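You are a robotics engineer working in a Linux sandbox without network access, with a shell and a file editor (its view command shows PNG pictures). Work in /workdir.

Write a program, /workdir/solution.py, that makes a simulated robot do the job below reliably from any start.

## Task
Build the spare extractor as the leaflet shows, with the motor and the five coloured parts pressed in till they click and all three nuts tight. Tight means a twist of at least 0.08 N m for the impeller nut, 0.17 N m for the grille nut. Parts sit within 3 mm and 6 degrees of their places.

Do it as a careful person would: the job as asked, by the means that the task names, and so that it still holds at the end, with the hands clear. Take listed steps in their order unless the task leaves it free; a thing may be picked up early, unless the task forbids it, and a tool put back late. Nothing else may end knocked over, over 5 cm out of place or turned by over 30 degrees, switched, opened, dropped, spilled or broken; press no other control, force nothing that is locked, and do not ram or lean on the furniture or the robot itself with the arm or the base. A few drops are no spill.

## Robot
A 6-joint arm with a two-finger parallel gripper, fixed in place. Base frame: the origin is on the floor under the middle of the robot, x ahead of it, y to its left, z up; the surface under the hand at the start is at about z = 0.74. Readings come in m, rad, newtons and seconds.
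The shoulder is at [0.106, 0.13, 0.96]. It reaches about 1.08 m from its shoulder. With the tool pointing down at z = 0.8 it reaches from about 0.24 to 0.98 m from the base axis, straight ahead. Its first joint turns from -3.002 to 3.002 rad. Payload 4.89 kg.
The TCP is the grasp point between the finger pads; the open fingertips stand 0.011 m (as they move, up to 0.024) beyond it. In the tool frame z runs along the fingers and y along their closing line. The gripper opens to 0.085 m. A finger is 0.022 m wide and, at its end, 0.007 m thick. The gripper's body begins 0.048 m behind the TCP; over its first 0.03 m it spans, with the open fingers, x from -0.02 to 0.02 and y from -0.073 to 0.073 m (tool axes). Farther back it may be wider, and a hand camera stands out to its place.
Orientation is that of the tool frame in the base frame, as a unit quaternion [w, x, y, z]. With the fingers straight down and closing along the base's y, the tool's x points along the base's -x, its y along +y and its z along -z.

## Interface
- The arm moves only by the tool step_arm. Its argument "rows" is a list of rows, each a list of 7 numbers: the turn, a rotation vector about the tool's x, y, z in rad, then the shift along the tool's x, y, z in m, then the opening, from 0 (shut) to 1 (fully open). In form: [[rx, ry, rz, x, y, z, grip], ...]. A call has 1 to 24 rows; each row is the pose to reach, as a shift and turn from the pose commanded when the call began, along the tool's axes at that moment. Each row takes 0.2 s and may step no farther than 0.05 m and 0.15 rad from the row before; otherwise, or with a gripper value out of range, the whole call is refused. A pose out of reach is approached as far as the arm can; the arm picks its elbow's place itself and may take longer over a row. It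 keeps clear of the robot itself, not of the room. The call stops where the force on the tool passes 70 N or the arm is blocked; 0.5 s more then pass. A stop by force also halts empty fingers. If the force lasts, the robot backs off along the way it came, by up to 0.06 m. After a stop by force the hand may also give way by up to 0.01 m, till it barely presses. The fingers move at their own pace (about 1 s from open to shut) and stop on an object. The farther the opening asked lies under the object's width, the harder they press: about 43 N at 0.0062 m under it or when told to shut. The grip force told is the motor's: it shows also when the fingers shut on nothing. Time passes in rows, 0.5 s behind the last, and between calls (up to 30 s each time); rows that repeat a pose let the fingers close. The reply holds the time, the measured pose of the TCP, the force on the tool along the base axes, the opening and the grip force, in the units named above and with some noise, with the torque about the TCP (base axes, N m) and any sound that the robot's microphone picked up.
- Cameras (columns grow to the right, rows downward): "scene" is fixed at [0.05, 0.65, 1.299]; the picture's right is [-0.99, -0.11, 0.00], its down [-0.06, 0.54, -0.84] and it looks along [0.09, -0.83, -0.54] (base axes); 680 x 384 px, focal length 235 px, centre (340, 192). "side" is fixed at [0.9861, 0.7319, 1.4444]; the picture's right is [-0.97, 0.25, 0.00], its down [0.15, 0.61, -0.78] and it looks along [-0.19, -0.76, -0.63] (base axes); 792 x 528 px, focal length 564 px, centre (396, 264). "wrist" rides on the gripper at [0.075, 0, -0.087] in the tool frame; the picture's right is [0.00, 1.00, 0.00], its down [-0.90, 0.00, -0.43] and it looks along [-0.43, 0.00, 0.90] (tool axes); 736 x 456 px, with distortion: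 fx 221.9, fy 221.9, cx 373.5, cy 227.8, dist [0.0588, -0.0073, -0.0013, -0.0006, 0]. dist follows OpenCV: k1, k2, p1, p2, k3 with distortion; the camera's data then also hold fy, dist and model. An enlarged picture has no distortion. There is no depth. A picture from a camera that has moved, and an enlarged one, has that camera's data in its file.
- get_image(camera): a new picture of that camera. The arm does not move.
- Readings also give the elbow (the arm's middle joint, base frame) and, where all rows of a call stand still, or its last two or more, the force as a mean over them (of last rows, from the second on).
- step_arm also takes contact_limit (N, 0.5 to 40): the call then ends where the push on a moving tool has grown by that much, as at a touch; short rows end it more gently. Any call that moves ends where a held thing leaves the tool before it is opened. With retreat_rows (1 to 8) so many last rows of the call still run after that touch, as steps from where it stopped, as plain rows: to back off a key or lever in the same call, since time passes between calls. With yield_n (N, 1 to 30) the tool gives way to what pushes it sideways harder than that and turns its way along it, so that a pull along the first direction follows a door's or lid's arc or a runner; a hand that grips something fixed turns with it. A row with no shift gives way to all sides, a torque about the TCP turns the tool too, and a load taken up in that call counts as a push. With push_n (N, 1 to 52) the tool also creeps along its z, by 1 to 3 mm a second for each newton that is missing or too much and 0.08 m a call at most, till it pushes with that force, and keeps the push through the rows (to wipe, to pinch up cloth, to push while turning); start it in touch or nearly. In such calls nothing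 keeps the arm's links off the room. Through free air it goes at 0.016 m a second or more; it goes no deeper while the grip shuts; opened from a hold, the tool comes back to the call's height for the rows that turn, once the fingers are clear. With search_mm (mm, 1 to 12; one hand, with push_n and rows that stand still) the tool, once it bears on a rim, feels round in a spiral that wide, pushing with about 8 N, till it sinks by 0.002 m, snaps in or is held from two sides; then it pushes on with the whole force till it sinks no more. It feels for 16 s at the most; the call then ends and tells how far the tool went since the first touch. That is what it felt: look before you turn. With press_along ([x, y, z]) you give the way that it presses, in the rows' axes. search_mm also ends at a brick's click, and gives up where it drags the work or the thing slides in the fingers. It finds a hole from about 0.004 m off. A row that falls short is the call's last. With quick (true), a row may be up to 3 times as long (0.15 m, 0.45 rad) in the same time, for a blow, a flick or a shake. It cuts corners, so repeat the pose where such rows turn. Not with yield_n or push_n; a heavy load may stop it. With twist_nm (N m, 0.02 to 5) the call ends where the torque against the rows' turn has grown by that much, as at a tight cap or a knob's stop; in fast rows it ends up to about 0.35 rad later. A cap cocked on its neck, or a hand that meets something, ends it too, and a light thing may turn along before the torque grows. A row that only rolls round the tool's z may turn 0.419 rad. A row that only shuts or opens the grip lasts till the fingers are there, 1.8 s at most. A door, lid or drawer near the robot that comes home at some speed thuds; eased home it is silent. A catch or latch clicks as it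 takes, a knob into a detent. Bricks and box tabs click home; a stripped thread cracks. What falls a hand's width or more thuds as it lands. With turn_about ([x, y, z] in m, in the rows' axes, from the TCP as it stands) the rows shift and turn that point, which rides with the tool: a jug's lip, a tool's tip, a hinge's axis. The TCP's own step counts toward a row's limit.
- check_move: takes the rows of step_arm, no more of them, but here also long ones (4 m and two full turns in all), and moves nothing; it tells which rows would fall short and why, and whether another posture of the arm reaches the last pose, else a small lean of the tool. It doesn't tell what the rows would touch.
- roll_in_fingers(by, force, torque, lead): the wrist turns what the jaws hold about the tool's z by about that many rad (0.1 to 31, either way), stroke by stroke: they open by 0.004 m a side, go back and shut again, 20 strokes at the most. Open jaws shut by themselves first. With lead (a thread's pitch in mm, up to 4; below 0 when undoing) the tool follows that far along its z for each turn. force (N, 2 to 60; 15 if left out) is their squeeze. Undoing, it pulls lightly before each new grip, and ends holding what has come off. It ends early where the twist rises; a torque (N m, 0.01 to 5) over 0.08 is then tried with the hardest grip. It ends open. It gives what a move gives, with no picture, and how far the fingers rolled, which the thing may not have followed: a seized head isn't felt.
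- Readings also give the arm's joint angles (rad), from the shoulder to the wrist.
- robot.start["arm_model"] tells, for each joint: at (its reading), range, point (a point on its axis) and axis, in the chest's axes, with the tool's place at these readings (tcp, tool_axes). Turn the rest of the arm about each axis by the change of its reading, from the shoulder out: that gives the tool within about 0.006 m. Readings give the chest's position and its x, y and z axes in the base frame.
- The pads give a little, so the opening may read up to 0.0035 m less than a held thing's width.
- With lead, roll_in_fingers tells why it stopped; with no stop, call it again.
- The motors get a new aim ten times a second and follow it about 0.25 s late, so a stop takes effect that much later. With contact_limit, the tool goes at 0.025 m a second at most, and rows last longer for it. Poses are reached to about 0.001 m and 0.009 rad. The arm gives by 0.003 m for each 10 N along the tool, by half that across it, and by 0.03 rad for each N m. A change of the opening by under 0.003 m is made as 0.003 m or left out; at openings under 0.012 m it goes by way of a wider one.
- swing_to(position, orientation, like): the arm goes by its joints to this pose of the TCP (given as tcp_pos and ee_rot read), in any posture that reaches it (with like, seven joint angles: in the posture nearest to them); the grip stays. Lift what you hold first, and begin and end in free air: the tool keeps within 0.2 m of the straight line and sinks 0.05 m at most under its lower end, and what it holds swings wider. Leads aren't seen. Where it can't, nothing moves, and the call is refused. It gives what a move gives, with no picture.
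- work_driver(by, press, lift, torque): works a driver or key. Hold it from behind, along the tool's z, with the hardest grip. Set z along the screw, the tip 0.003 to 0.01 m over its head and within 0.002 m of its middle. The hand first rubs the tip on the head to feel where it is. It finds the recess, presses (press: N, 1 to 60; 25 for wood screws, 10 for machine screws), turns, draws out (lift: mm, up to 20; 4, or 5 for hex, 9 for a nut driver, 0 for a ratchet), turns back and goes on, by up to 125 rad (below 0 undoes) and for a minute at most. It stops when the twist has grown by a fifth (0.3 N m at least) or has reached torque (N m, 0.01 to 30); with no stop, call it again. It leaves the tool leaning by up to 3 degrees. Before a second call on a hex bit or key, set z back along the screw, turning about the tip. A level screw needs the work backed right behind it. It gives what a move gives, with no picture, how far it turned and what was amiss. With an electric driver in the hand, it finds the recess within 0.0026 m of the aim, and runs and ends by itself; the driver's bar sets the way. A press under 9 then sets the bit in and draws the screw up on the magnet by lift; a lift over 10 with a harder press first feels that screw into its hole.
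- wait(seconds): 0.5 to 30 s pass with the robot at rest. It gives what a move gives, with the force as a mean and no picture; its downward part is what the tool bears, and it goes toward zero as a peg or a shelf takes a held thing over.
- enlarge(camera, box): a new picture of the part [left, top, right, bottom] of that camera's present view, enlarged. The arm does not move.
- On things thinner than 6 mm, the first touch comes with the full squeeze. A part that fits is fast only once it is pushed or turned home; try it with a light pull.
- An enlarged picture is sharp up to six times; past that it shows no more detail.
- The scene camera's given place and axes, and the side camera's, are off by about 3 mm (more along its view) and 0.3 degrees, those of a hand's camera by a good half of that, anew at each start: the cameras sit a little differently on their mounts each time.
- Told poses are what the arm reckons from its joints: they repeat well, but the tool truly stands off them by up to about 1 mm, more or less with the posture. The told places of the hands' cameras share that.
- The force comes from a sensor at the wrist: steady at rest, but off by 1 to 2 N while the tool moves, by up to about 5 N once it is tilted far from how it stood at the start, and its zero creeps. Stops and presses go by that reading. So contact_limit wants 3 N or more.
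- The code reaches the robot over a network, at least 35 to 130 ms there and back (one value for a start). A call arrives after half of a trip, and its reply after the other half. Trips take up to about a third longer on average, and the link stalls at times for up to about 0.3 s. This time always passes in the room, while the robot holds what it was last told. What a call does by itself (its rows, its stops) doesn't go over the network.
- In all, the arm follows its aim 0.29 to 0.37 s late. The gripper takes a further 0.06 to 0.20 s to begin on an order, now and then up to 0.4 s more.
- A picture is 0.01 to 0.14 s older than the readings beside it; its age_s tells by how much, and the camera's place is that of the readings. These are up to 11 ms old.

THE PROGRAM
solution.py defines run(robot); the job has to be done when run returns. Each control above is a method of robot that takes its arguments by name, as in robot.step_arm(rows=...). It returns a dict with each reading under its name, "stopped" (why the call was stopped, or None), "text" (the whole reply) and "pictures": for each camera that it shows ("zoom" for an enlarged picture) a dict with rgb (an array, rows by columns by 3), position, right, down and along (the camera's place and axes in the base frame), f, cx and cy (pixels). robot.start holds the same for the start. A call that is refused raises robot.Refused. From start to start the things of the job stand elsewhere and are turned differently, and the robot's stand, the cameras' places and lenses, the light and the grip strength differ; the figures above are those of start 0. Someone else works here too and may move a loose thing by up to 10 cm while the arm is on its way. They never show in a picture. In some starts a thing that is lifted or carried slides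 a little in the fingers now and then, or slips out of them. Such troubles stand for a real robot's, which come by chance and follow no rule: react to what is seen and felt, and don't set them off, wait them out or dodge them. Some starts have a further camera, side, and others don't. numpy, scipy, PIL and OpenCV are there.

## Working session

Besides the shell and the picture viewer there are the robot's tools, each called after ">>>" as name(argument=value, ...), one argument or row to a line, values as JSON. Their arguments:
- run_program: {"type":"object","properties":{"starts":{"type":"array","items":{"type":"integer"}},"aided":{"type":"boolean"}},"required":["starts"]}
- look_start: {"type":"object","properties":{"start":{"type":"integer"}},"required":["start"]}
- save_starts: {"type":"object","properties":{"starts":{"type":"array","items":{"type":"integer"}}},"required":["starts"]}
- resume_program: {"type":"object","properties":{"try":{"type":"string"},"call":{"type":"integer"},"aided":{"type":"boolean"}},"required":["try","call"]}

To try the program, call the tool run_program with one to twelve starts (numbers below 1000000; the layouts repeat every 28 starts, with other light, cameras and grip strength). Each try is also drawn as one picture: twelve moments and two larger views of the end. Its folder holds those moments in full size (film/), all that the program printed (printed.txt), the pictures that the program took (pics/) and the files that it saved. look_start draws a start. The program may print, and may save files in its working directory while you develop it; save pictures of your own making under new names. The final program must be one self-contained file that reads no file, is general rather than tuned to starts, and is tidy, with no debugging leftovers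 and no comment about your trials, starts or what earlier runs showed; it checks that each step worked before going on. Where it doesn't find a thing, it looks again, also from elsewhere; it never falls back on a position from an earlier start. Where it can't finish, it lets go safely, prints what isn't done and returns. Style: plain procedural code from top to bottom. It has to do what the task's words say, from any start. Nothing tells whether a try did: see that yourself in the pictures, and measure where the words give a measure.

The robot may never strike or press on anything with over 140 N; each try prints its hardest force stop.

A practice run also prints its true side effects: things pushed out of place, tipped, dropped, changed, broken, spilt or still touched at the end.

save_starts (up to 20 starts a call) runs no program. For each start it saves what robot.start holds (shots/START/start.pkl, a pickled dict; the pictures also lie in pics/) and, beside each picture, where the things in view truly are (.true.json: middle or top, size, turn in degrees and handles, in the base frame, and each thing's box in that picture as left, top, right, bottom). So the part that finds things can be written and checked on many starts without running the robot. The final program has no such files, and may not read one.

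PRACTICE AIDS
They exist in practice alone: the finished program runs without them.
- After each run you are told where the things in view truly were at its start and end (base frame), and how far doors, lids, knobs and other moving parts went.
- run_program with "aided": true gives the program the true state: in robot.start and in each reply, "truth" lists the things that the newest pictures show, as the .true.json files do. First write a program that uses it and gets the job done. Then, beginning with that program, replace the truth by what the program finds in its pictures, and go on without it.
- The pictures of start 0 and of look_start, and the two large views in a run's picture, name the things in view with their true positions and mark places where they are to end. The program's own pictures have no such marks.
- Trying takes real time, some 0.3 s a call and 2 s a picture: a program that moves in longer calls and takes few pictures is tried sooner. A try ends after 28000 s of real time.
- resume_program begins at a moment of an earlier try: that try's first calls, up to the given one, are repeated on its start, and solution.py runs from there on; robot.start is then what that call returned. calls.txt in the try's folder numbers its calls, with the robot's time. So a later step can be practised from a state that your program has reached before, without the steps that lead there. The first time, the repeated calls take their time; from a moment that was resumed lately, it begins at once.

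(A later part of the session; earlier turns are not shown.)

>>> run_program(
  starts=[1,3,4,9,10,22,24,16],
  aided=true,
)

```text
start 1: the program ran to its end; ended at 91 s after 66 calls; force stops 0; side effects: none; picture: runs/017_start1/film.png
truly, at the start (base frame, m): inlet ring middle [0.64, -0.532, 0.754], turned 37.0 degrees; fan impeller middle [0.731, -0.411, 0.752], turned 42.0 degrees; fan grille middle [1.09, -0.027, 0.766], turned -45.0 degrees; timer module middle [0.466, -0.38, 0.751], turned -150.0 degrees; humidity sensor middle [0.503, -0.437, 0.749], turned -73.0 degrees; terminal block middle [0.511, -0.334, 0.748], turned 109.0 degrees; motor capacitor middle [0.725, -0.103, 0.75], turned 150.0 degrees; pilot lamp middle [0.845, -0.036, 0.747], turned -156.0 degrees; fan motor middle [0.668, -0.286, 0.76], turned 53.0 degrees; impeller nut middle [0.401, -0.35, 0.746], turned 60.0 degrees; grille nut middle [0.995, 0.121, 0.747], turned -25.0 degrees; grille nut middle [0.595, -0.168, 0.747], turned -35.0 degrees
truly, at the end (base frame, m): inlet ring middle [0.64, -0.532, 0.754], turned 37.0 degrees; fan impeller middle [0.731, -0.411, 0.752], turned 42.0 degrees; fan grille middle [1.09, -0.027, 0.766], turned -45.0 degrees; timer module middle [0.466, -0.38, 0.751], turned -150.0 degrees; humidity sensor middle [0.503, -0.437, 0.749], turned -73.0 degrees; terminal block middle [0.511, -0.334, 0.748], turned 109.0 degrees; motor capacitor middle [0.725, -0.103, 0.75], turned 150.0 degrees; pilot lamp middle [0.845, -0.036, 0.747], turned -156.0 degrees; fan motor middle [0.668, -0.286, 0.76], turned 53.0 degrees; impeller nut middle [0.401, -0.35, 0.746], turned 60.0 degrees; grille nut middle [0.995, 0.121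, 0.747], turned -25.0 degrees; grille nut middle [0.595, -0.168, 0.747], turned -35.0 degrees
rough [ 801.97 -232.71  799.86] [   0.02   -0.01 -135.05]
fine [ 800.74 -233.16  800.17] [   0.41   -0.06 -134.94] 0.7623603701232171 0.69375 lens [-0.67  0.41 -0.86] [ 0.7   1.78 -2.53]
touch 799.2166691169264 0.0 [0.6, 0.3, 0.3] stopped in row 10: the force on the tool changed by as much as was asked; the commanded pose now lies on the row's line, as far along as the tool got
   wait 799.2166691169264 [0.64, 0.07, 0.18]
   push 799.1166691169265 [-1.0, 0.8, 6.2]
touch 799.2166691169264 0.0 [0.1, 0.0, 0.0] stopped in row 10: the force on the tool changed by as much as was asked; the commanded pose now lies on the row's line, as far along as the tool got
   wait 799.2166691169264 [0.16, -0.02, -0.1]
   push 799.1166691169265 [-1.6, 0.6, 5.9]
calls 67 pictures 29 robot time 91.3 cpu 2

start 3: the program ran to its end; ended at 89 s after 68 calls; force stops 0; side effects: none; picture: runs/017_start3/film.png
truly, at the start (base frame, m): inlet ring middle [0.455, -0.469, 0.754], turned 95.0 degrees; fan impeller middle [0.526, -0.311, 0.752], turned 42.0 degrees; fan grille middle [1.002, 0.02, 0.766], turned -120.0 degrees; timer module middle [0.692, -0.539, 0.751], turned -35.0 degrees; humidity sensor middle [0.788, -0.343, 0.749], turned -106.0 degrees; terminal block middle [0.358, -0.374, 0.748], turned -36.0 degrees; motor capacitor middle [0.752, 0.082, 0.75], turned 61.0 degrees; pilot lamp middle [0.737, -0.066, 0.747], turned 72.0 degrees; fan motor middle [0.607, -0.129, 0.76], turned 96.0 degrees; impeller nut middle [0.489, -0.234, 0.746], turned -113.0 degrees; grille nut middle [0.848, -0.165, 0.747], turned -16.0 degrees; grille nut middle [0.839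, -0.061, 0.747], turned 75.0 degrees
truly, at the end (base frame, m): inlet ring middle [0.455, -0.469, 0.754], turned 95.0 degrees; fan impeller middle [0.526, -0.311, 0.752], turned 42.0 degrees; fan grille middle [1.002, 0.02, 0.766], turned -120.0 degrees; timer module middle [0.692, -0.539, 0.751], turned -35.0 degrees; terminal block middle [0.358, -0.374, 0.748], turned -36.0 degrees; motor capacitor middle [0.752, 0.082, 0.75], turned 61.0 degrees; pilot lamp middle [0.737, -0.066, 0.747], turned 72.0 degrees; fan motor middle [0.672, -0.152, 0.76], turned 175.0 degrees; impeller nut middle [0.489, -0.234, 0.746], turned -113.0 degrees; grille nut middle [0.848, -0.165, 0.747], turned -16.0 degrees; grille nut middle [0.839, -0.061, 0.747], turned 75.0 degrees; extractor fan leaflet middle [1.003, -0.401, 0.873], turned -118.0 degrees
rough [ 727.4  -234.18  799.02] [   0.      0.01 -135.18]
fine [ 727.28 -234.69  798.51] [   0.02    0.2  -135.28] 0.7908242301149181 0.7015625 lens [ 0.49 -0.52 -0.14] [ 0.32 -1.09  1.14]
touch 798.9166691169264 0.0 [-0.2, 0.0, 0.6] stopped in row 7: the force on the tool changed by as much as was asked; the commanded pose now lies on the row's line, as far along as the tool got
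   wait 798.9166691169264 [-0.16, -0.13, 0.44]
   push 798.8166691169265 [-1.1, 0.2, 6.9]
touch 798.9166691169264 0.0 [-0.6, 0.1, 0.3] stopped in row 9: the force on the tool changed by as much as was asked; the commanded pose now lies on the row's line, as far along as the tool got
   wait 798.9166691169264 [-0.71, 0.07, 0.25]
   push 798.8166691169265 [-2.5, 0.8, 6.7]
calls 69 pictures 29 robot time 88.8 cpu 2

start 4: the program ran to its end; ended at 105 s after 72 calls; force stops 0; side effects: none; picture: runs/017_start4/film.png
truly, at the start (base frame, m): inlet ring middle [0.686, -0.673, 0.754], turned -27.0 degrees; fan impeller middle [0.754, -0.399, 0.752], turned 113.0 degrees; fan grille middle [1.063, -0.076, 0.766], turned -133.0 degrees; timer module middle [0.647, -0.185, 0.751], turned 89.0 degrees; humidity sensor middle [0.612, -0.398, 0.749], turned 108.0 degrees; terminal block middle [0.55, -0.456, 0.748], turned -37.0 degrees; motor capacitor middle [0.865, 0.043, 0.75], turned 116.0 degrees; pilot lamp middle [1.019, 0.09, 0.747], turned 103.0 degrees; fan motor middle [0.552, -0.322, 0.76], turned 125.0 degrees; impeller nut middle [0.53, -0.575, 0.746], turned -78.0 degrees; grille nut middle [0.723, -0.175, 0.747], turned 144.0 degrees; grille nut middle [0.974, 0.058, 0.747], turned 147.0 degrees
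truly, at the end (base frame, m): inlet ring middle [0.686, -0.673, 0.754], turned -27.0 degrees; fan impeller middle [0.754, -0.399, 0.752], turned 113.0 degrees; fan grille middle [1.063, -0.076, 0.766], turned -133.0 degrees; timer module middle [0.647, -0.185, 0.751], turned 89.0 degrees; humidity sensor middle [0.612, -0.398, 0.749], turned 108.0 degrees; terminal block middle [0.55, -0.456, 0.748], turned -37.0 degrees; motor capacitor middle [0.865, 0.043, 0.75], turned 116.0 degrees; pilot lamp middle [1.019, 0.09, 0.747], turned 103.0 degrees; fan motor middle [0.552, -0.322, 0.76], turned 125.0 degrees; impeller nut middle [0.53, -0.575, 0.746], turned -78.0 degrees; grille nut middle [0.723, -0.175, 0.747], turned 144.0 degrees; grille nut middle [0.974, 0.058, 0.747], turned 147.0 degrees; extractor fan leaflet middle [1.007, -0.483, 0.873], turned -127.0 degrees
rough [ 835.14 -270.69  801.36] [   0.03   -0.04 -135.04]
fine [ 834.5  -268.23  799.92] [  -0.01   -0.   -134.54] 0.7950364988329217 0.6838541666666667 lens [0.19 0.88 1.16] [-1.14  5.41 -6.96]
touch 799.3166691169265 0.0 [-0.4, 0.2, -0.3] stopped in row 10: the force on the tool changed by as much as was asked; the commanded pose now lies on the row's line, as far along as the tool got
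   wait 799.3166691169265 [-0.47, 0.13, -0.33]
   push 799.2166691169264 [-1.4, 1.0, 5.2]
touch 799.2166691169264 0.0 [-0.7, 0.3, 0.6] stopped in row 8: the force on the tool changed by as much as was asked; the commanded pose now lies on the row's line, as far along as the tool got
   wait 799.2166691169264 [-0.85, 0.11, 0.56]
   push 799.1166691169265 [-2.7, 0.3, 6.3]
bench 740.4166691169264 stopped in row 11: the force on the tool changed by as much as was asked; the commanded pose now lies on the row's line, as far along as the tool got
calls 73 pictures 29 robot time 105.2 cpu 2

start 9: the program ran to its end; ended at 95 s after 68 calls; force stops 0; side effects: none; picture: runs/017_start9/film.png
truly, at the start (base frame, m): inlet ring middle [0.471, -0.432, 0.754], turned -41.0 degrees; fan impeller middle [0.801, -0.343, 0.752], turned -89.0 degrees; fan grille middle [1.087, 0.066, 0.766], turned -9.0 degrees; timer module middle [0.603, -0.408, 0.751], turned -8.0 degrees; humidity sensor middle [0.557, -0.347, 0.749], turned 78.0 degrees; terminal block middle [0.826, -0.521, 0.748], turned 94.0 degrees; motor capacitor middle [0.833, 0.055, 0.75], turned 107.0 degrees; pilot lamp middle [0.727, -0.067, 0.747], turned 131.0 degrees; fan motor middle [0.958, -0.244, 0.76], turned 115.0 degrees; impeller nut middle [0.785, -0.016, 0.746], turned -93.0 degrees; grille nut middle [0.778, -0.088, 0.747], turned -95.0 degrees; grille nut middle [0.687, -0.155, 0.747], turned -160.0 degrees
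truly, at the end (base frame, m): inlet ring middle [0.471, -0.432, 0.754], turned -41.0 degrees; fan impeller middle [0.801, -0.343, 0.752], turned -89.0 degrees; fan grille middle [1.087, 0.066, 0.766], turned -9.0 degrees; timer module middle [0.603, -0.408, 0.751], turned -8.0 degrees; humidity sensor middle [0.557, -0.347, 0.749], turned 78.0 degrees; terminal block middle [0.826, -0.521, 0.748], turned 94.0 degrees; motor capacitor middle [0.833, 0.055, 0.75], turned 107.0 degrees; pilot lamp middle [0.727, -0.067, 0.747], turned 131.0 degrees; fan motor middle [0.958, -0.244, 0.76], turned 115.0 degrees; impeller nut middle [0.785, -0.016, 0.746], turned -93.0 degrees; grille nut middle [0.778, -0.088, 0.747], turned -95.0 degrees; grille nut middle [0.687, -0.155, 0.747], turned -160.0 degrees
rough [ 869.26 -163.9   800.96] [   0.02   -0.02 -134.78]
fine [ 869.29 -162.66  798.53] [   0.01    0.05 -135.08] 0.791436513328111 0.7145833333333333 lens [-0.01  0.55  2.79] [1.03 1.95 5.42]
touch 799.0166691169263 0.0 [0.5, -0.3, 1.1] stopped in row 9: the force on the tool changed by as much as was asked; the commanded pose now lies on the row's line, as far along as the tool got
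   wait 799.0166691169263 [0.22, -0.2, 0.84]
   push 798.9166691169264 [-1.2, 0.5, 6.6]
touch 799.0166691169263 0.0 [0.3, -0.4, 0.3] stopped in row 8: the force on the tool changed by as much as was asked; the commanded pose now lies on the row's line, as far along as the tool got
   wait 799.0166691169263 [0.25, -0.3, 0.41]
   push 798.9166691169264 [-1.2, -0.1, 5.8]
calls 69 pictures 29 robot time 94.7 cpu 2

start 10: the program ran to its end; ended at 64 s after 51 calls; force stops 0; side effects: none; picture: runs/017_start10/film.png
truly, at the start (base frame, m): inlet ring middle [0.703, -0.231, 0.754], turned -35.0 degrees; fan impeller middle [0.611, 0.025, 0.752], turned -106.0 degrees; fan grille middle [0.591, 0.601, 0.766], turned -87.0 degrees; timer module middle [0.636, -0.086, 0.751], turned -57.0 degrees; humidity sensor middle [0.348, -0.059, 0.749], turned 144.0 degrees; terminal block middle [0.342, 0.062, 0.748], turned -57.0 degrees; motor capacitor middle [0.57, 0.428, 0.75], turned 16.0 degrees; pilot lamp middle [0.422, 0.598, 0.747], turned -70.0 degrees; fan motor middle [0.494, 0.033, 0.76], turned -151.0 degrees; impeller nut middle [0.405, 0.486, 0.746], turned 42.0 degrees; grille nut middle [0.682, 0.235, 0.747], turned 171.0 degrees; grille nut middle [0.419, 0.027, 0.747], turned -38.0 degrees
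truly, at the end (base frame, m): inlet ring middle [0.703, -0.231, 0.754], turned -35.0 degrees; fan impeller middle [0.611, 0.025, 0.752], turned -106.0 degrees; fan grille middle [0.591, 0.601, 0.766], turned -87.0 degrees; timer module middle [0.636, -0.086, 0.751], turned -57.0 degrees; humidity sensor middle [0.348, -0.059, 0.749], turned 144.0 degrees; terminal block middle [0.342, 0.062, 0.748], turned -57.0 degrees; motor capacitor middle [0.57, 0.428, 0.75], turned 16.0 degrees; pilot lamp middle [0.422, 0.598, 0.747], turned -70.0 degrees; fan motor middle [0.494, 0.033, 0.76], turned -151.0 degrees; impeller nut middle [0.405, 0.486, 0.746], turned 42.0 degrees; grille nut middle [0.682, 0.235, 0.747], turned 171.0 degrees; grille nut middle [0.419, 0.027, 0.747], turned -38.0 degrees
rough [528.76 200.67 799.16] [ -0.     0.01 -89.9 ]
fine [529.96 199.94 797.92] [ -0.07   0.18 -90.1 ] 0.7933972220408757 0.6927083333333334 lens [-0.71 -0.1   1.42] [-1.8  -0.21  2.99]
touch 799.0166691169263 0.0 [0.4, -0.3, 1.1] stopped in row 7: the force on the tool changed by as much as was asked; the commanded pose now lies on the row's line, as far along as the tool got
   wait 799.0166691169263 [0.49, -0.21, 0.51]
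   push 798.9166691169264 [-1.5, -0.3, 8.5]
touch 799.2166691169264 0.0 [0.6, 0.6, 0.2] stopped in row 7: the force on the tool changed by as much as was asked; the commanded pose now lies on the row's line, as far along as the tool got
   wait 799.2166691169264 [0.34, 0.51, 0.24]
   push 799.1166691169265 [-1.6, 0.1, 8.1]
Traceback (most recent call last):
  File "solution.py", line 750, in run
    _run(rec)
    ~~~~^^^^^
  File "solution.py", line 713, in run
    if go_and_view(p,165): wide_picture(); close_picture(p,45 if t['name']=='fan motor' else 28)
       ~~~~~~~~~~~^^^^^^^
  File "solution.py", line 551, in go_and_view
    travel(pose, OPEN)
    ~~~~~~^^^^^^^^^^^^
  File "solution.py", line 516, in travel
    raise Trouble("no clear way was found")
<run_path>.Trouble: no clear way was found

calls 52 pictures 18 robot time 63.7 cpu 2

start 22: the program ran to its end; ended at 91 s after 68 calls; force stops 0; side effects: none; picture: runs/017_start22/film.png
truly, at the start (base frame, m): inlet ring middle [0.195, -0.828, 0.754], turned -167.0 degrees; fan impeller middle [0.339, -0.659, 0.752], turned 37.0 degrees; fan grille middle [0.847, -0.621, 0.766], turned -94.0 degrees; timer module middle [0.346, -0.417, 0.751], turned 160.0 degrees; humidity sensor middle [0.538, -0.524, 0.749], turned -158.0 degrees; terminal block middle [0.078, -0.542, 0.748], turned 156.0 degrees; motor capacitor middle [0.507, -0.742, 0.75], turned -13.0 degrees; pilot lamp middle [0.688, -0.626, 0.747], turned 152.0 degrees; fan motor middle [0.222, -0.492, 0.76], turned 165.0 degrees; impeller nut middle [0.122, -0.663, 0.746], turned -94.0 degrees; grille nut middle [0.39, -0.493, 0.747], turned 127.0 degrees; grille nut middle [0.731, -0.463, 0.747], turned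 9.0 degrees
truly, at the end (base frame, m): inlet ring middle [0.195, -0.828, 0.754], turned -167.0 degrees; fan impeller middle [0.339, -0.659, 0.752], turned 37.0 degrees; fan grille middle [0.847, -0.621, 0.766], turned -94.0 degrees; timer module middle [0.346, -0.417, 0.751], turned 160.0 degrees; humidity sensor middle [0.538, -0.524, 0.749], turned -158.0 degrees; terminal block middle [0.078, -0.542, 0.748], turned 156.0 degrees; motor capacitor middle [0.507, -0.742, 0.75], turned -13.0 degrees; pilot lamp middle [0.633, -0.688, 0.747], turned 148.0 degrees; fan motor middle [0.222, -0.492, 0.76], turned 165.0 degrees; impeller nut middle [0.122, -0.663, 0.746], turned -94.0 degrees; grille nut middle [0.39, -0.493, 0.747], turned 127.0 degrees; grille nut middle [0.731, -0.463, 0.747], turned 9.0 degrees
rough [ 498.63 -631.64  799.07] [   0.01   -0.02 -179.92]
fine [ 500.21 -630.15  796.52] [ -0.02  -0.19 179.93] 0.7905154973826599 0.7130208333333333 lens [-0.51  1.05  3.37] [-2.29  0.13  3.29]
touch 798.8166691169265 0.0 [-0.1, 0.1, 1.0] stopped in row 7: the force on the tool changed by as much as was asked; the commanded pose now lies on the row's line, as far along as the tool got
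   wait 798.8166691169265 [-0.24, 0.41, 0.67]
   push 798.7166691169264 [-0.6, 2.2, 6.7]
touch 799.0166691169263 0.0 [0.1, 0.0, 1.0] stopped in row 7: the force on the tool changed by as much as was asked; the commanded pose now lies on the row's line, as far along as the tool got
   wait 799.1166691169265 [0.12, 0.09, 0.34]
   push 799.0166691169263 [-0.6, 1.9, 5.9]
calls 69 pictures 29 robot time 91.2 cpu 2

start 24: the program ran to its end; ended at 98 s after 71 calls; force stops 0; side effects: none; picture: runs/017_start24/film.png
truly, at the start (base frame, m): inlet ring middle [0.715, 0.403, 0.754], turned 37.0 degrees; fan impeller middle [0.598, 0.586, 0.752], turned -51.0 degrees; fan grille middle [0.255, 0.917, 0.766], turned -28.0 degrees; timer module middle [0.386, 0.557, 0.751], turned 74.0 degrees; humidity sensor middle [0.415, 0.478, 0.749], turned -140.0 degrees; terminal block middle [0.661, 0.523, 0.748], turned -79.0 degrees; motor capacitor middle [0.097, 0.773, 0.75], turned -114.0 degrees; pilot lamp middle [0.263, 0.688, 0.747], turned -99.0 degrees; fan motor middle [0.566, 0.312, 0.76], turned -152.0 degrees; impeller nut middle [0.594, 0.477, 0.746], turned 145.0 degrees; grille nut middle [0.258, 0.569, 0.747], turned -56.0 degrees; grille nut middle [0.487, 0.416, 0.747], turned 165.0 degrees
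truly, at the end (base frame, m): inlet ring middle [0.715, 0.403, 0.754], turned 37.0 degrees; fan impeller middle [0.598, 0.586, 0.752], turned -51.0 degrees; fan grille middle [0.255, 0.917, 0.766], turned -28.0 degrees; timer module middle [0.386, 0.557, 0.751], turned 74.0 degrees; humidity sensor middle [0.415, 0.478, 0.749], turned -140.0 degrees; terminal block middle [0.661, 0.523, 0.748], turned -79.0 degrees; motor capacitor middle [0.097, 0.773, 0.75], turned -114.0 degrees; pilot lamp middle [0.263, 0.688, 0.747], turned -99.0 degrees; fan motor middle [0.566, 0.312, 0.76], turned -152.0 degrees; impeller nut middle [0.594, 0.477, 0.746], turned 145.0 degrees; grille nut middle [0.258, 0.569, 0.747], turned -56.0 degrees; grille nut middle [0.487, 0.416, 0.747], turned 165.0 degrees
rough [443.92 657.43 799.58] [  0.01  -0.   -45.  ]
fine [445.41 657.79 799.79] [  0.05   0.08 -45.11] 0.8134678878906713 0.690625 lens [ 1.14  2.26 -0.11] [ 0.99 -2.86  0.96]
touch 799.4166691169264 0.0 [0.4, 0.2, 0.9] stopped in row 9: the force on the tool changed by as much as was asked; the commanded pose now lies on the row's line, as far along as the tool got
   wait 799.5166691169266 [0.25, 0.14, 0.54]
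   push 799.4166691169264 [-1.1, -1.1, 6.7]
touch 799.6166691169265 0.0 [0.4, 0.5, 0.8] stopped in row 10: the force on the tool changed by as much as was asked; the commanded pose now lies on the row's line, as far along as the tool got
   wait 799.6166691169265 [0.39, 0.17, 0.62]
   push 799.5166691169266 [-0.4, -1.4, 6.8]
bench 740.3166691169265 stopped in row 12: the force on the tool changed by as much as was asked; the commanded pose now lies on the row's line, as far along as the tool got
calls 72 pictures 29 robot time 98.0 cpu 2

start 16: the program ran to its end; ended at 89 s after 67 calls; force stops 0; side effects: none; picture: runs/017_start16/film.png
truly, at the start (base frame, m): inlet ring middle [0.599, -0.496, 0.754], turned -15.0 degrees; fan impeller middle [0.711, -0.406, 0.752], turned 159.0 degrees; fan grille middle [1.048, -0.006, 0.766], turned -147.0 degrees; timer module middle [0.409, -0.382, 0.751], turned 121.0 degrees; humidity sensor middle [0.403, -0.467, 0.749], turned 151.0 degrees; terminal block middle [0.615, -0.358, 0.748], turned -81.0 degrees; motor capacitor middle [0.733, -0.064, 0.75], turned -145.0 degrees; pilot lamp middle [0.926, 0.152, 0.747], turned 151.0 degrees; fan motor middle [0.565, -0.174, 0.76], turned 75.0 degrees; impeller nut middle [0.864, -0.046, 0.746], turned 18.0 degrees; grille nut middle [0.5, -0.331, 0.747], turned 4.0 degrees; grille nut middle [0.622, -0.245, 0.747], turned -179.0 degrees
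truly, at the end (base frame, m): inlet ring middle [0.599, -0.496, 0.754], turned -15.0 degrees; fan impeller middle [0.711, -0.406, 0.752], turned 159.0 degrees; fan grille middle [1.048, -0.006, 0.766], turned -147.0 degrees; timer module middle [0.409, -0.382, 0.751], turned 121.0 degrees; humidity sensor middle [0.403, -0.467, 0.749], turned 151.0 degrees; terminal block middle [0.615, -0.358, 0.748], turned -81.0 degrees; motor capacitor middle [0.733, -0.064, 0.75], turned -145.0 degrees; pilot lamp middle [0.926, 0.152, 0.747], turned 151.0 degrees; fan motor middle [0.565, -0.174, 0.76], turned 75.0 degrees; impeller nut middle [0.864, -0.046, 0.746], turned 18.0 degrees; grille nut middle [0.5, -0.331, 0.747], turned 4.0 degrees; grille nut middle [0.622, -0.245, 0.747], turned -179.0 degrees
rough [ 800.74 -235.3   796.41] [  -0.01    0.01 -134.97]
fine [ 799.47 -234.51  796.93] [   0.01    0.07 -135.08] 0.8143644654824606 0.7005208333333334 lens [-1.    0.9  -3.28] [ 2.01  0.3  -0.4 ]
touch 798.3166691169265 0.0 [0.4, 0.3, 0.4] stopped in row 8: the force on the tool changed by as much as was asked; the commanded pose now lies on the row's line, as far along as the tool got
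   wait 798.4166691169264 [0.16, -0.01, 0.27]
   push 798.3166691169265 [-1.2, 1.0, 6.1]
touch 798.3166691169265 0.0 [-0.9, -0.4, 0.6] stopped in row 8: the force on the tool changed by as much as was asked; the commanded pose now lies on the row's line, as far along as the tool got
   wait 798.2166691169264 [-0.4, -0.02, 0.17]
   push 798.2166691169264 [-2.0, 1.1, 6.1]
calls 68 pictures 29 robot time 88.9 cpu 2
```

```bash
cd /workdir; ls; ls src dev; cat build.sh; cat src/a_base.py src/b_pictures.py
```

```text
__pycache__
build.sh
dev
pics
runs
shots
solution.py
src
start0
dev:
P0.pkl
a.png
b.png
exp1.py
fit0.py
housings.pkl
lay.py
lib0.py
m_scene_0.png
m_scene_18.png
m_scene_27.png
m_scene_9.png
m_side_0.png
m_side_18.png
m_side_27.png
m_side_9.png
m_wrist_0.png
m_wrist_18.png
m_wrist_27.png
m_wrist_9.png
mont.py
rp.py
show.sh
t.py
tile.py
truth.py

src:
a_base.py
b_pictures.py
c_space.py
d_housing.py
debug.py
x_collect.py
#!/bin/bash
# usage: build.sh [final] files...
cd /workdir/src; cat "$@" > /workdir/solution.py; python -m py_compile /workdir/solution.py && wc -l /workdir/solution.py
"""Builds the extractor fan that the leaflet shows.

The hand camera finds the housing and the loose parts by fitting their outlines to its pictures.
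Each part is stood up if it lies, carried to its seat, lowered by touch and pressed or screwed home.
Lengths are in millimetres; a pose is a 4 x 4 matrix in the base frame.
"""
import itertools
import math
from types import SimpleNamespace

import cv2
import numpy as np
from scipy.spatial.transform import Rotation

X, Y, Z = np.eye(3)
DEG = math.pi / 180

# Arm: upper arm, forearm, sideways offset of the wrist, wrist link and tool length.
UPPER, FORE, SIDE, WRIST, TOOL = 425.0, 392.0, 134.0, 100.0, 242.2
JOINT_LOW = np.array([-2.9, -0.35, 0.1, -0.4, 0.45, -3.0])
JOINT_HIGH = np.array([2.9, 1.9, 2.7, 3.3, 2.7, 3.0])
OPEN = 85.0

# Housing frame: origin in the middle of the plate's top, x along the studs, y towards the leaflet.
PLATE_HEIGHT, PLATE_HALF, STUD_X, SOCKET_HEIGHT = 58.7, 95.0, 76.0, 8.6
SOCKETS = [(-64, 72, 20.6, 8.6, 2.35), (68, -70, 13.6, 9.6, 2.35), (-66, -70, 18.6, 11.6, 2.35),
           (0, -75, 7.4, None, 3.0), (68, 68, 10.4, None, 3.0)]

S = SimpleNamespace()


class Trouble(Exception):
    """A step did not go as planned."""


# ---------------------------------------------------------------- geometry

def unit(v):
    return v / (np.linalg.norm(v, axis=-1, keepdims=True) + 1e-12)


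def shift(v):
    pose = np.eye(4)
    pose[:3, 3] = v
    return pose


def turn(rotation_vector):
    pose = np.eye(4)
    pose[:3, :3] = cv2.Rodrigues(np.asarray(rotation_vector, float))[0]
    return pose


def turn_about(point, rotation_vector):
    return shift(point) @ turn(rotation_vector) @ shift(-point)


def frame(x, y, z, origin):
    pose = np.eye(4)
    pose[:3] = np.column_stack([x, y, z, origin])
    return pose


def invert(pose):
    return frame(*pose[:3, :3], -pose[:3, 3] @ pose[:3, :3])


def apply(pose, points):
    return np.asarray(points, float) @ pose[:3, :3].T + pose[:3, 3]


def heading(angle):
    return np.array([math.cos(angle), math.sin(angle), 0.0])


def rotation_of(pose):
    return Rotation.from_matrix(pose[:3, :3]).as_rotvec()


def gap_between(a, b):
    """Distance and angle between two poses."""
    cosine = (np.sum(a[:3, :3] * b[:3, :3]) - 1) / 2
    return np.linalg.norm(a[:3, 3] - b[:3, 3]), math.acos(min(1.0, max(-1.0, cosine)))


def circle(radius, z, count, x=0.0, y=0.0):
    angles = (np.arange(count) + 0.3) * 2 * math.pi / count
    return np.column_stack([x + radius * np.cos(angles), y + radius * np.sin(angles), np.full(count, z)])


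def grid(xs, ys, zs):
    return np.array(list(itertools.product(xs, ys, zs)), float)


def solid(low, high, half_x, half_y=None, x=0.0, y=0.0, bore=0.0):
    """An upright box, or a cylinder if half_y is left out, with a bore if one is given."""
    if half_y is None:
        return [x, y, (low + high) / 2, 0, 0, (high - low) / 2, half_x, bore]
    return [x, y, (low + high) / 2, half_x, half_y, (high - low) / 2, 0, bore]


# ---------------------------------------------------------------- arm and hand

def arm_frames(joints):
    """Elbow, the three wrist joints and the tool pose at these joint angles."""
    q1, q2, q3, q4, q5, q6 = joints
    out, side, pitch = heading(q1), heading(q1 + math.pi / 2), q2 + q3 - q4
    elbow = S.base + UPPER * (out * math.sin(q2) + Z * math.cos(q2))
    first = elbow + FORE * (out * math.sin(q2 + q3) + Z * math.cos(q2 + q3))
    second = first + SIDE * side
    third = second + WRIST * (out * math.cos(pitch) - Z * math.sin(pitch))
    tool = turn(Z * q1) @ turn(Y * pitch) @ turn(X * (math.pi / 2 - q5)) @ turn(-Z * q6) @ np.diag([-1., 1, -1, 1])
    tool[:3, 3] = third + TOOL * tool[:3, 2]
    return elbow, first, second, third, tool


def joints_for(tool):
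    """Joint angles, elbow up, that reach this tool pose; None if there are none."""
    wrist = tool[:3, 3] - TOOL * tool[:3, 2] - S.base
    radius = math.hypot(wrist[0], wrist[1])
    if radius < 2 * SIDE:
        return None
    q1 = math.atan2(wrist[1], wrist[0]) - math.asin(SIDE / radius)
    out, side, along = heading(q1), heading(q1 + math.pi / 2), tool[:3, 2]
    pitch = math.atan2(-along @ out, -along[2])
    a = math.sqrt(radius ** 2 - SIDE ** 2) - WRIST * math.cos(pitch)
    b = wrist[2] + WRIST * math.sin(pitch)
    bend = (a * a + b * b - UPPER ** 2 - FORE ** 2) / (2 * UPPER * FORE)
    if abs(bend) > 1:
        return None
    q3 = math.acos(bend)
    q2 = math.atan2(a, b) - math.atan2(FORE * math.sin(q3), UPPER + FORE * math.cos(q3))
    link = out * math.cos(pitch) - Z * math.sin(pitch)
    q6 = math.atan2(link @ tool[:3, 1], -link @ tool[:3, 0])
    joints = np.array([q1, q2, q3, q2 + q3 - pitch, math.acos(min(1.0, max(-1.0, along @ side))), q6])
    return joints if np.all(joints >= JOINT_LOW) and np.all(joints <= JOINT_HIGH) else None


def fingertip(width):
    """How far the fingertips stand beyond the TCP at this opening."""
    return math.sqrt(57 ** 2 - (width / 2 - 6) ** 2) - 33


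def bar(start, end, radius, half_x):
    """Spheres (x, y, z, radius) that fill a link of the hand, given by its two ends in y and z."""
    start, end, reach = np.array(start, float), np.array(end, float), half_x - 0.8 * radius
    along = np.linspace(start, end, int(np.linalg.norm(end - start) / (1.4 * radius)) + 2)
    across = np.linspace(-reach, reach, int(2 * reach / (1.6 * radius)) + 2) if reach > 1 else [0.0]
    return [[x, y, z, radius] for x in across for y, z in along]


def hand_spheres(width):
    """The hand at this opening as spheres in the tool frame."""
    width = round(width)
    if width not in S.hands:
        y, tip, swing = width / 2, fingertip(width), (38 - 45 * width / OPEN) * DEG
        knuckle, crank = (y + 25.5, tip - 51), (30.6 + 31.8 * math.cos(swing), -83.5 + 31.8 * math.sin(swing))
        finger = np.array([[x, y + dy, tip, 0] for x in (-11, 0, 11) for dy in (0, 7)]
                          + bar((y + 3.5, tip - 3.5), (y + 3.5, tip - 36), 3.5, 11)
                          + bar((y + 8.5, tip - 10), (y + 9, tip - 38), 4.5, 11)
                          + bar((y + 9, tip - 44), knuckle, 7, 14) + bar(knuckle, crank, 8, 14)
                          + bar(crank, (30.6, -83.5), 9, 14) + bar((y + 7.5, tip - 44.5), (13.2, -77.5), 6.5, 19.5))
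        body = (bar((-30, -62), (30, -62), 14, 21) + bar((-26, -88), (26, -88), 20, 34)
                + [[0, 0, z, 44] for z in range(-125, -250, -30)]
                + [[-42, v, z, 17] for v in (-12, 12) for z in (-94, -114)]
                + [[x, v, z, 11] for v in (-7, 7) for x, z in ((72, -101), (78, -111), (93, -104), (85, -89), (55, -110))])
        S.hands[width] = np.vstack([finger, finger * [1, -1, 1, 1], body])
    return S.hands[width]


def robot_spheres(joints, width):
    """Hand, wrist and forearm as spheres in the base frame, and the tool pose."""
    elbow, first, second, third, tool = arm_frames(joints)
    hand = hand_spheres(width)
    links = np.vstack([np.linspace(first, elbow, 9), np.linspace(1.15 * first - 0.15 * second, second, 4),
                       np.linspace(1.2 * second - 0.2 * third, third, 4)])
    return np.vstack([apply(tool, hand[:, :3]), links]), np.r_[hand[:, 3], np.full(len(links), 56.0)], tool


# ---------------------------------------------------------------- pictures

def picture_from(data, on_hand=True):
    told = frame(data["right"], data["down"], data["along"], np.array(data["position"]) * 1000)
    return SimpleNamespace(rgb=cv2.GaussianBlur(data["rgb"].astype(np.float32) + 4, (0, 0), 0.8),
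                           told=told, pose=told @ S.lens if on_hand else told, tool=S.tool, width=S.width,
                           focal=np.array([data["f"], data.get("fy", data["f"])]),
                           middle=np.array([data["cx"], data["cy"]]) - 0.5, dist=data.get("dist"))


def distort(pic, x, y):
    if pic.dist is None:
        return x, y
    k1, k2, p1, p2, k3 = pic.dist
    r2 = np.minimum(x * x + y * y, 5.0)
    k = 1 + r2 * (k1 + r2 * (k2 + r2 * k3))
    return x * k + 2 * p1 * x * y + p2 * (r2 + 2 * x * x), y * k + p1 * (r2 + 2 * y * y) + 2 * p2 * x * y


def project(pic, points):
    local = apply(invert(pic.pose), points)
    depth = np.maximum(local[..., 2], 1.0)
    return np.stack(distort(pic, local[..., 0] / depth, local[..., 1] / depth), -1) * pic.focal + pic.middle


def rays(pic, pixels):
    """Directions, in the camera's axes, of these pixels."""
    seen = (pixels - pic.middle) / pic.focal
    true = seen.copy()
    for _ in range(0 if pic.dist is None else 6):
        true += seen - np.stack(distort(pic, true[..., 0], true[..., 1]), -1)
    return np.concatenate([true, np.ones_like(true[..., :1])], -1)


def in_picture(pic, pixels, margin=1):
    return np.all((pixels >= margin) & (pixels <= np.array(pic.rgb.shape[1::-1]) - 1 - margin), -1)


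def sample(image, pixels):
    return cv2.remap(image, pixels.astype(np.float32), None, cv2.INTER_LINEAR, borderMode=cv2.BORDER_REPLICATE)


def chroma(rgb):
    return np.log(rgb[..., ::2] / rgb[..., 1:2])


def lightness(rgb):
    return np.log(rgb.mean(-1))


def plan_view(pic, origin, half, step):
    """The picture laid flat on the plane of origin: the plane's points, their pixels and their colours."""
    line = np.arange(-half, half + 0.1, step)
    x, y = np.meshgrid(line, line)
    points = apply(origin, np.stack([x, y, 0 * x], -1))
    pixels = project(pic, points)
    return points, pixels, sample(pic.rgb, pixels)


def wide_picture():
    return picture_from(note(S.robot.get_image(camera="wrist"))["pictures"]["wrist"])


def close_picture(target, radius):
    """An enlarged picture of the hand camera that shows this much around a point."""
    S.camera.pose = S.tool @ S.mount @ S.lens
    pixel = project(S.camera, target)
    size = np.array(S.camera.rgb.shape[1::-1], float)
    depth = apply(invert(S.camera.pose), target)[2]
    half = size / 2 * np.clip(radius / depth * S.camera.focal[0] / (size[1] / 2), 1 / 6, 0.9)
    pixel = np.clip(pixel, half, size - half)
    box = [int(v) for v in (*(pixel - half), *(pixel + half))]
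    return picture_from(note(S.robot.enlarge(camera="wrist", box=box))["pictures"]["zoom"])


# ---------------------------------------------------------------- fitting outlines to pictures

def contrast(profile, tint):
    """How much each step outwards along these colour profiles looks like the thing's edge."""
    light = np.gradient(lightness(profile), axis=1)
    colour = np.gradient(chroma(profile), axis=1)
    if tint == "dark":
        return light
    if tint is None:
        return np.hypot(light, 2.5 * (colour[..., 0] - colour[..., 1]))
    return -colour @ unit(np.array(tint))


def find_edges(pic, points, tangents, tint, reach):
    """For points of an outline: the plane of sight through the edge found nearby, and its weight."""
    pixels = project(pic, points)
    along = unit(project(pic, points + 0.1 * tangents) - pixels)
    across = along[:, ::-1] * [-1, 1]
    pixel_size = np.median(apply(invert(pic.pose), points)[:, 2]) / pic.focal[0]
    span = max(2.5, reach / pixel_size)
    stride = max(0.5, span / 40)
    steps = np.arange(-span - 2, span + 2.1, stride)
    lines = pixels[:, None] + steps[:, None] * across[:, None]
    profile = sum(sample(pic.rgb, lines + side * along[:, None]) for side in (-1.5, 0, 1.5)) / 3
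    strength = contrast(profile, tint) / stride
    best = np.argmax(np.minimum(strength, 0.2 + 0.1 * strength) * np.exp(-0.5 * (steps / span) ** 2), axis=1)
    offset, strength = steps[best], strength[np.arange(len(best)), best]
    change = np.sum(np.gradient(profile, axis=1) ** 2, -1) + 1e-6
    for _ in range(3):
        window = change * np.exp(-0.5 * ((steps - offset[:, None]) / (1.0 + stride)) ** 2)
        offset = window @ steps / window.sum(1)
    found = pixels + offset[:, None] * across
    planes = unit(np.cross(rays(pic, found), rays(pic, found + along)))
    return planes, np.clip((strength - 0.015) / 0.035, 0, 1), pixel_size


def fit_outline(pics, outline, tint, pose, spread, reaches, axes=None, screens=None, calibrate=False):
    """Moves a pose till its outline lies on the pictures' edges.

    spread is the prior of the shifts (mm) and turns (rad) along axes; screens are solids that hide edges.
    With calibrate the hand camera's mount is corrected too. Returns the pose and how well it fits.
    """
    prior = 1 / (np.r_[spread, [2.0] * 3, [0.004] * 3] * np.r_[[1] * 6, [calibrate] * 6] + 1e-7) ** 2
    moved = np.r_[np.zeros(6), S.lens[:3, 3], rotation_of(S.lens)] * calibrate
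    axes = np.eye(3) if axes is None else axes
    fit = SimpleNamespace(pose=pose, support=0.0, share=0.0, misfit=np.inf)
    for reach in reaches:
        matches, total = [], 0
        for pic in pics:
            points, tangents = outline(pic, pose)
            placed = apply(pose, points)
            seen = in_picture(pic, project(pic, placed), 6)
            if screens is not None:
                seen &= in_sight(pic, placed, screens)
            total += len(points)
            if seen.sum() >= 5:
                edges = find_edges(pic, placed[seen], tangents[seen] @ pose[:3, :3].T, tint, reach)
                matches.append((pic, points[seen], *edges))
        if not matches:
            return fit
        for _ in range(4):
            rows, errors, weights, scales = [], [], [], []
            centre = apply(pose, np.vstack([match[1] for match in matches]).mean(0))
            for pic, points, planes, weight, pixel_size in matches:
                placed = apply(pose, points)
                local, normals = apply(invert(pic.pose), placed), planes @ pic.pose[:3, :3].T
                rows.append(np.hstack([normals @ axes, np.cross(placed - centre, normals) @ axes,
                                       -planes, -np.cross(local, planes)]))
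                errors.append(np.sum(planes * local, 1))
                weights.append(weight)
                scales.append(np.full(len(points), max(0.2, 0.6 * pixel_size)))
            rows, errors, weights, scales = (np.concatenate(v) for v in (rows, errors, weights, scales))
            trust = weights / (1 + (errors / np.maximum(scales, reach / 4)) ** 2) / (2 * scales) ** 2
            step = -np.linalg.solve(rows.T @ (rows * trust[:, None]) + np.diag(prior),
                                    rows.T @ (trust * errors) + prior * moved)
            moved += step
            pose = shift(axes @ step[:3]) @ turn_about(centre, axes @ step[3:6]) @ pose
            if calibrate:
                S.lens = S.lens @ shift(step[6:9]) @ turn(step[9:])
                for pic in pics:
                    pic.pose = pic.told @ S.lens
        fit = SimpleNamespace(pose=pose, share=len(errors) / total,
                              support=np.mean(weights * np.exp(-0.5 * (errors / (1.5 * scales)) ** 2)),
                              misfit=np.sum(np.log1p((np.where(weights > 0.3, np.minimum(abs(errors), 1), 1) / 0.12) ** 2)))
    return fit
```

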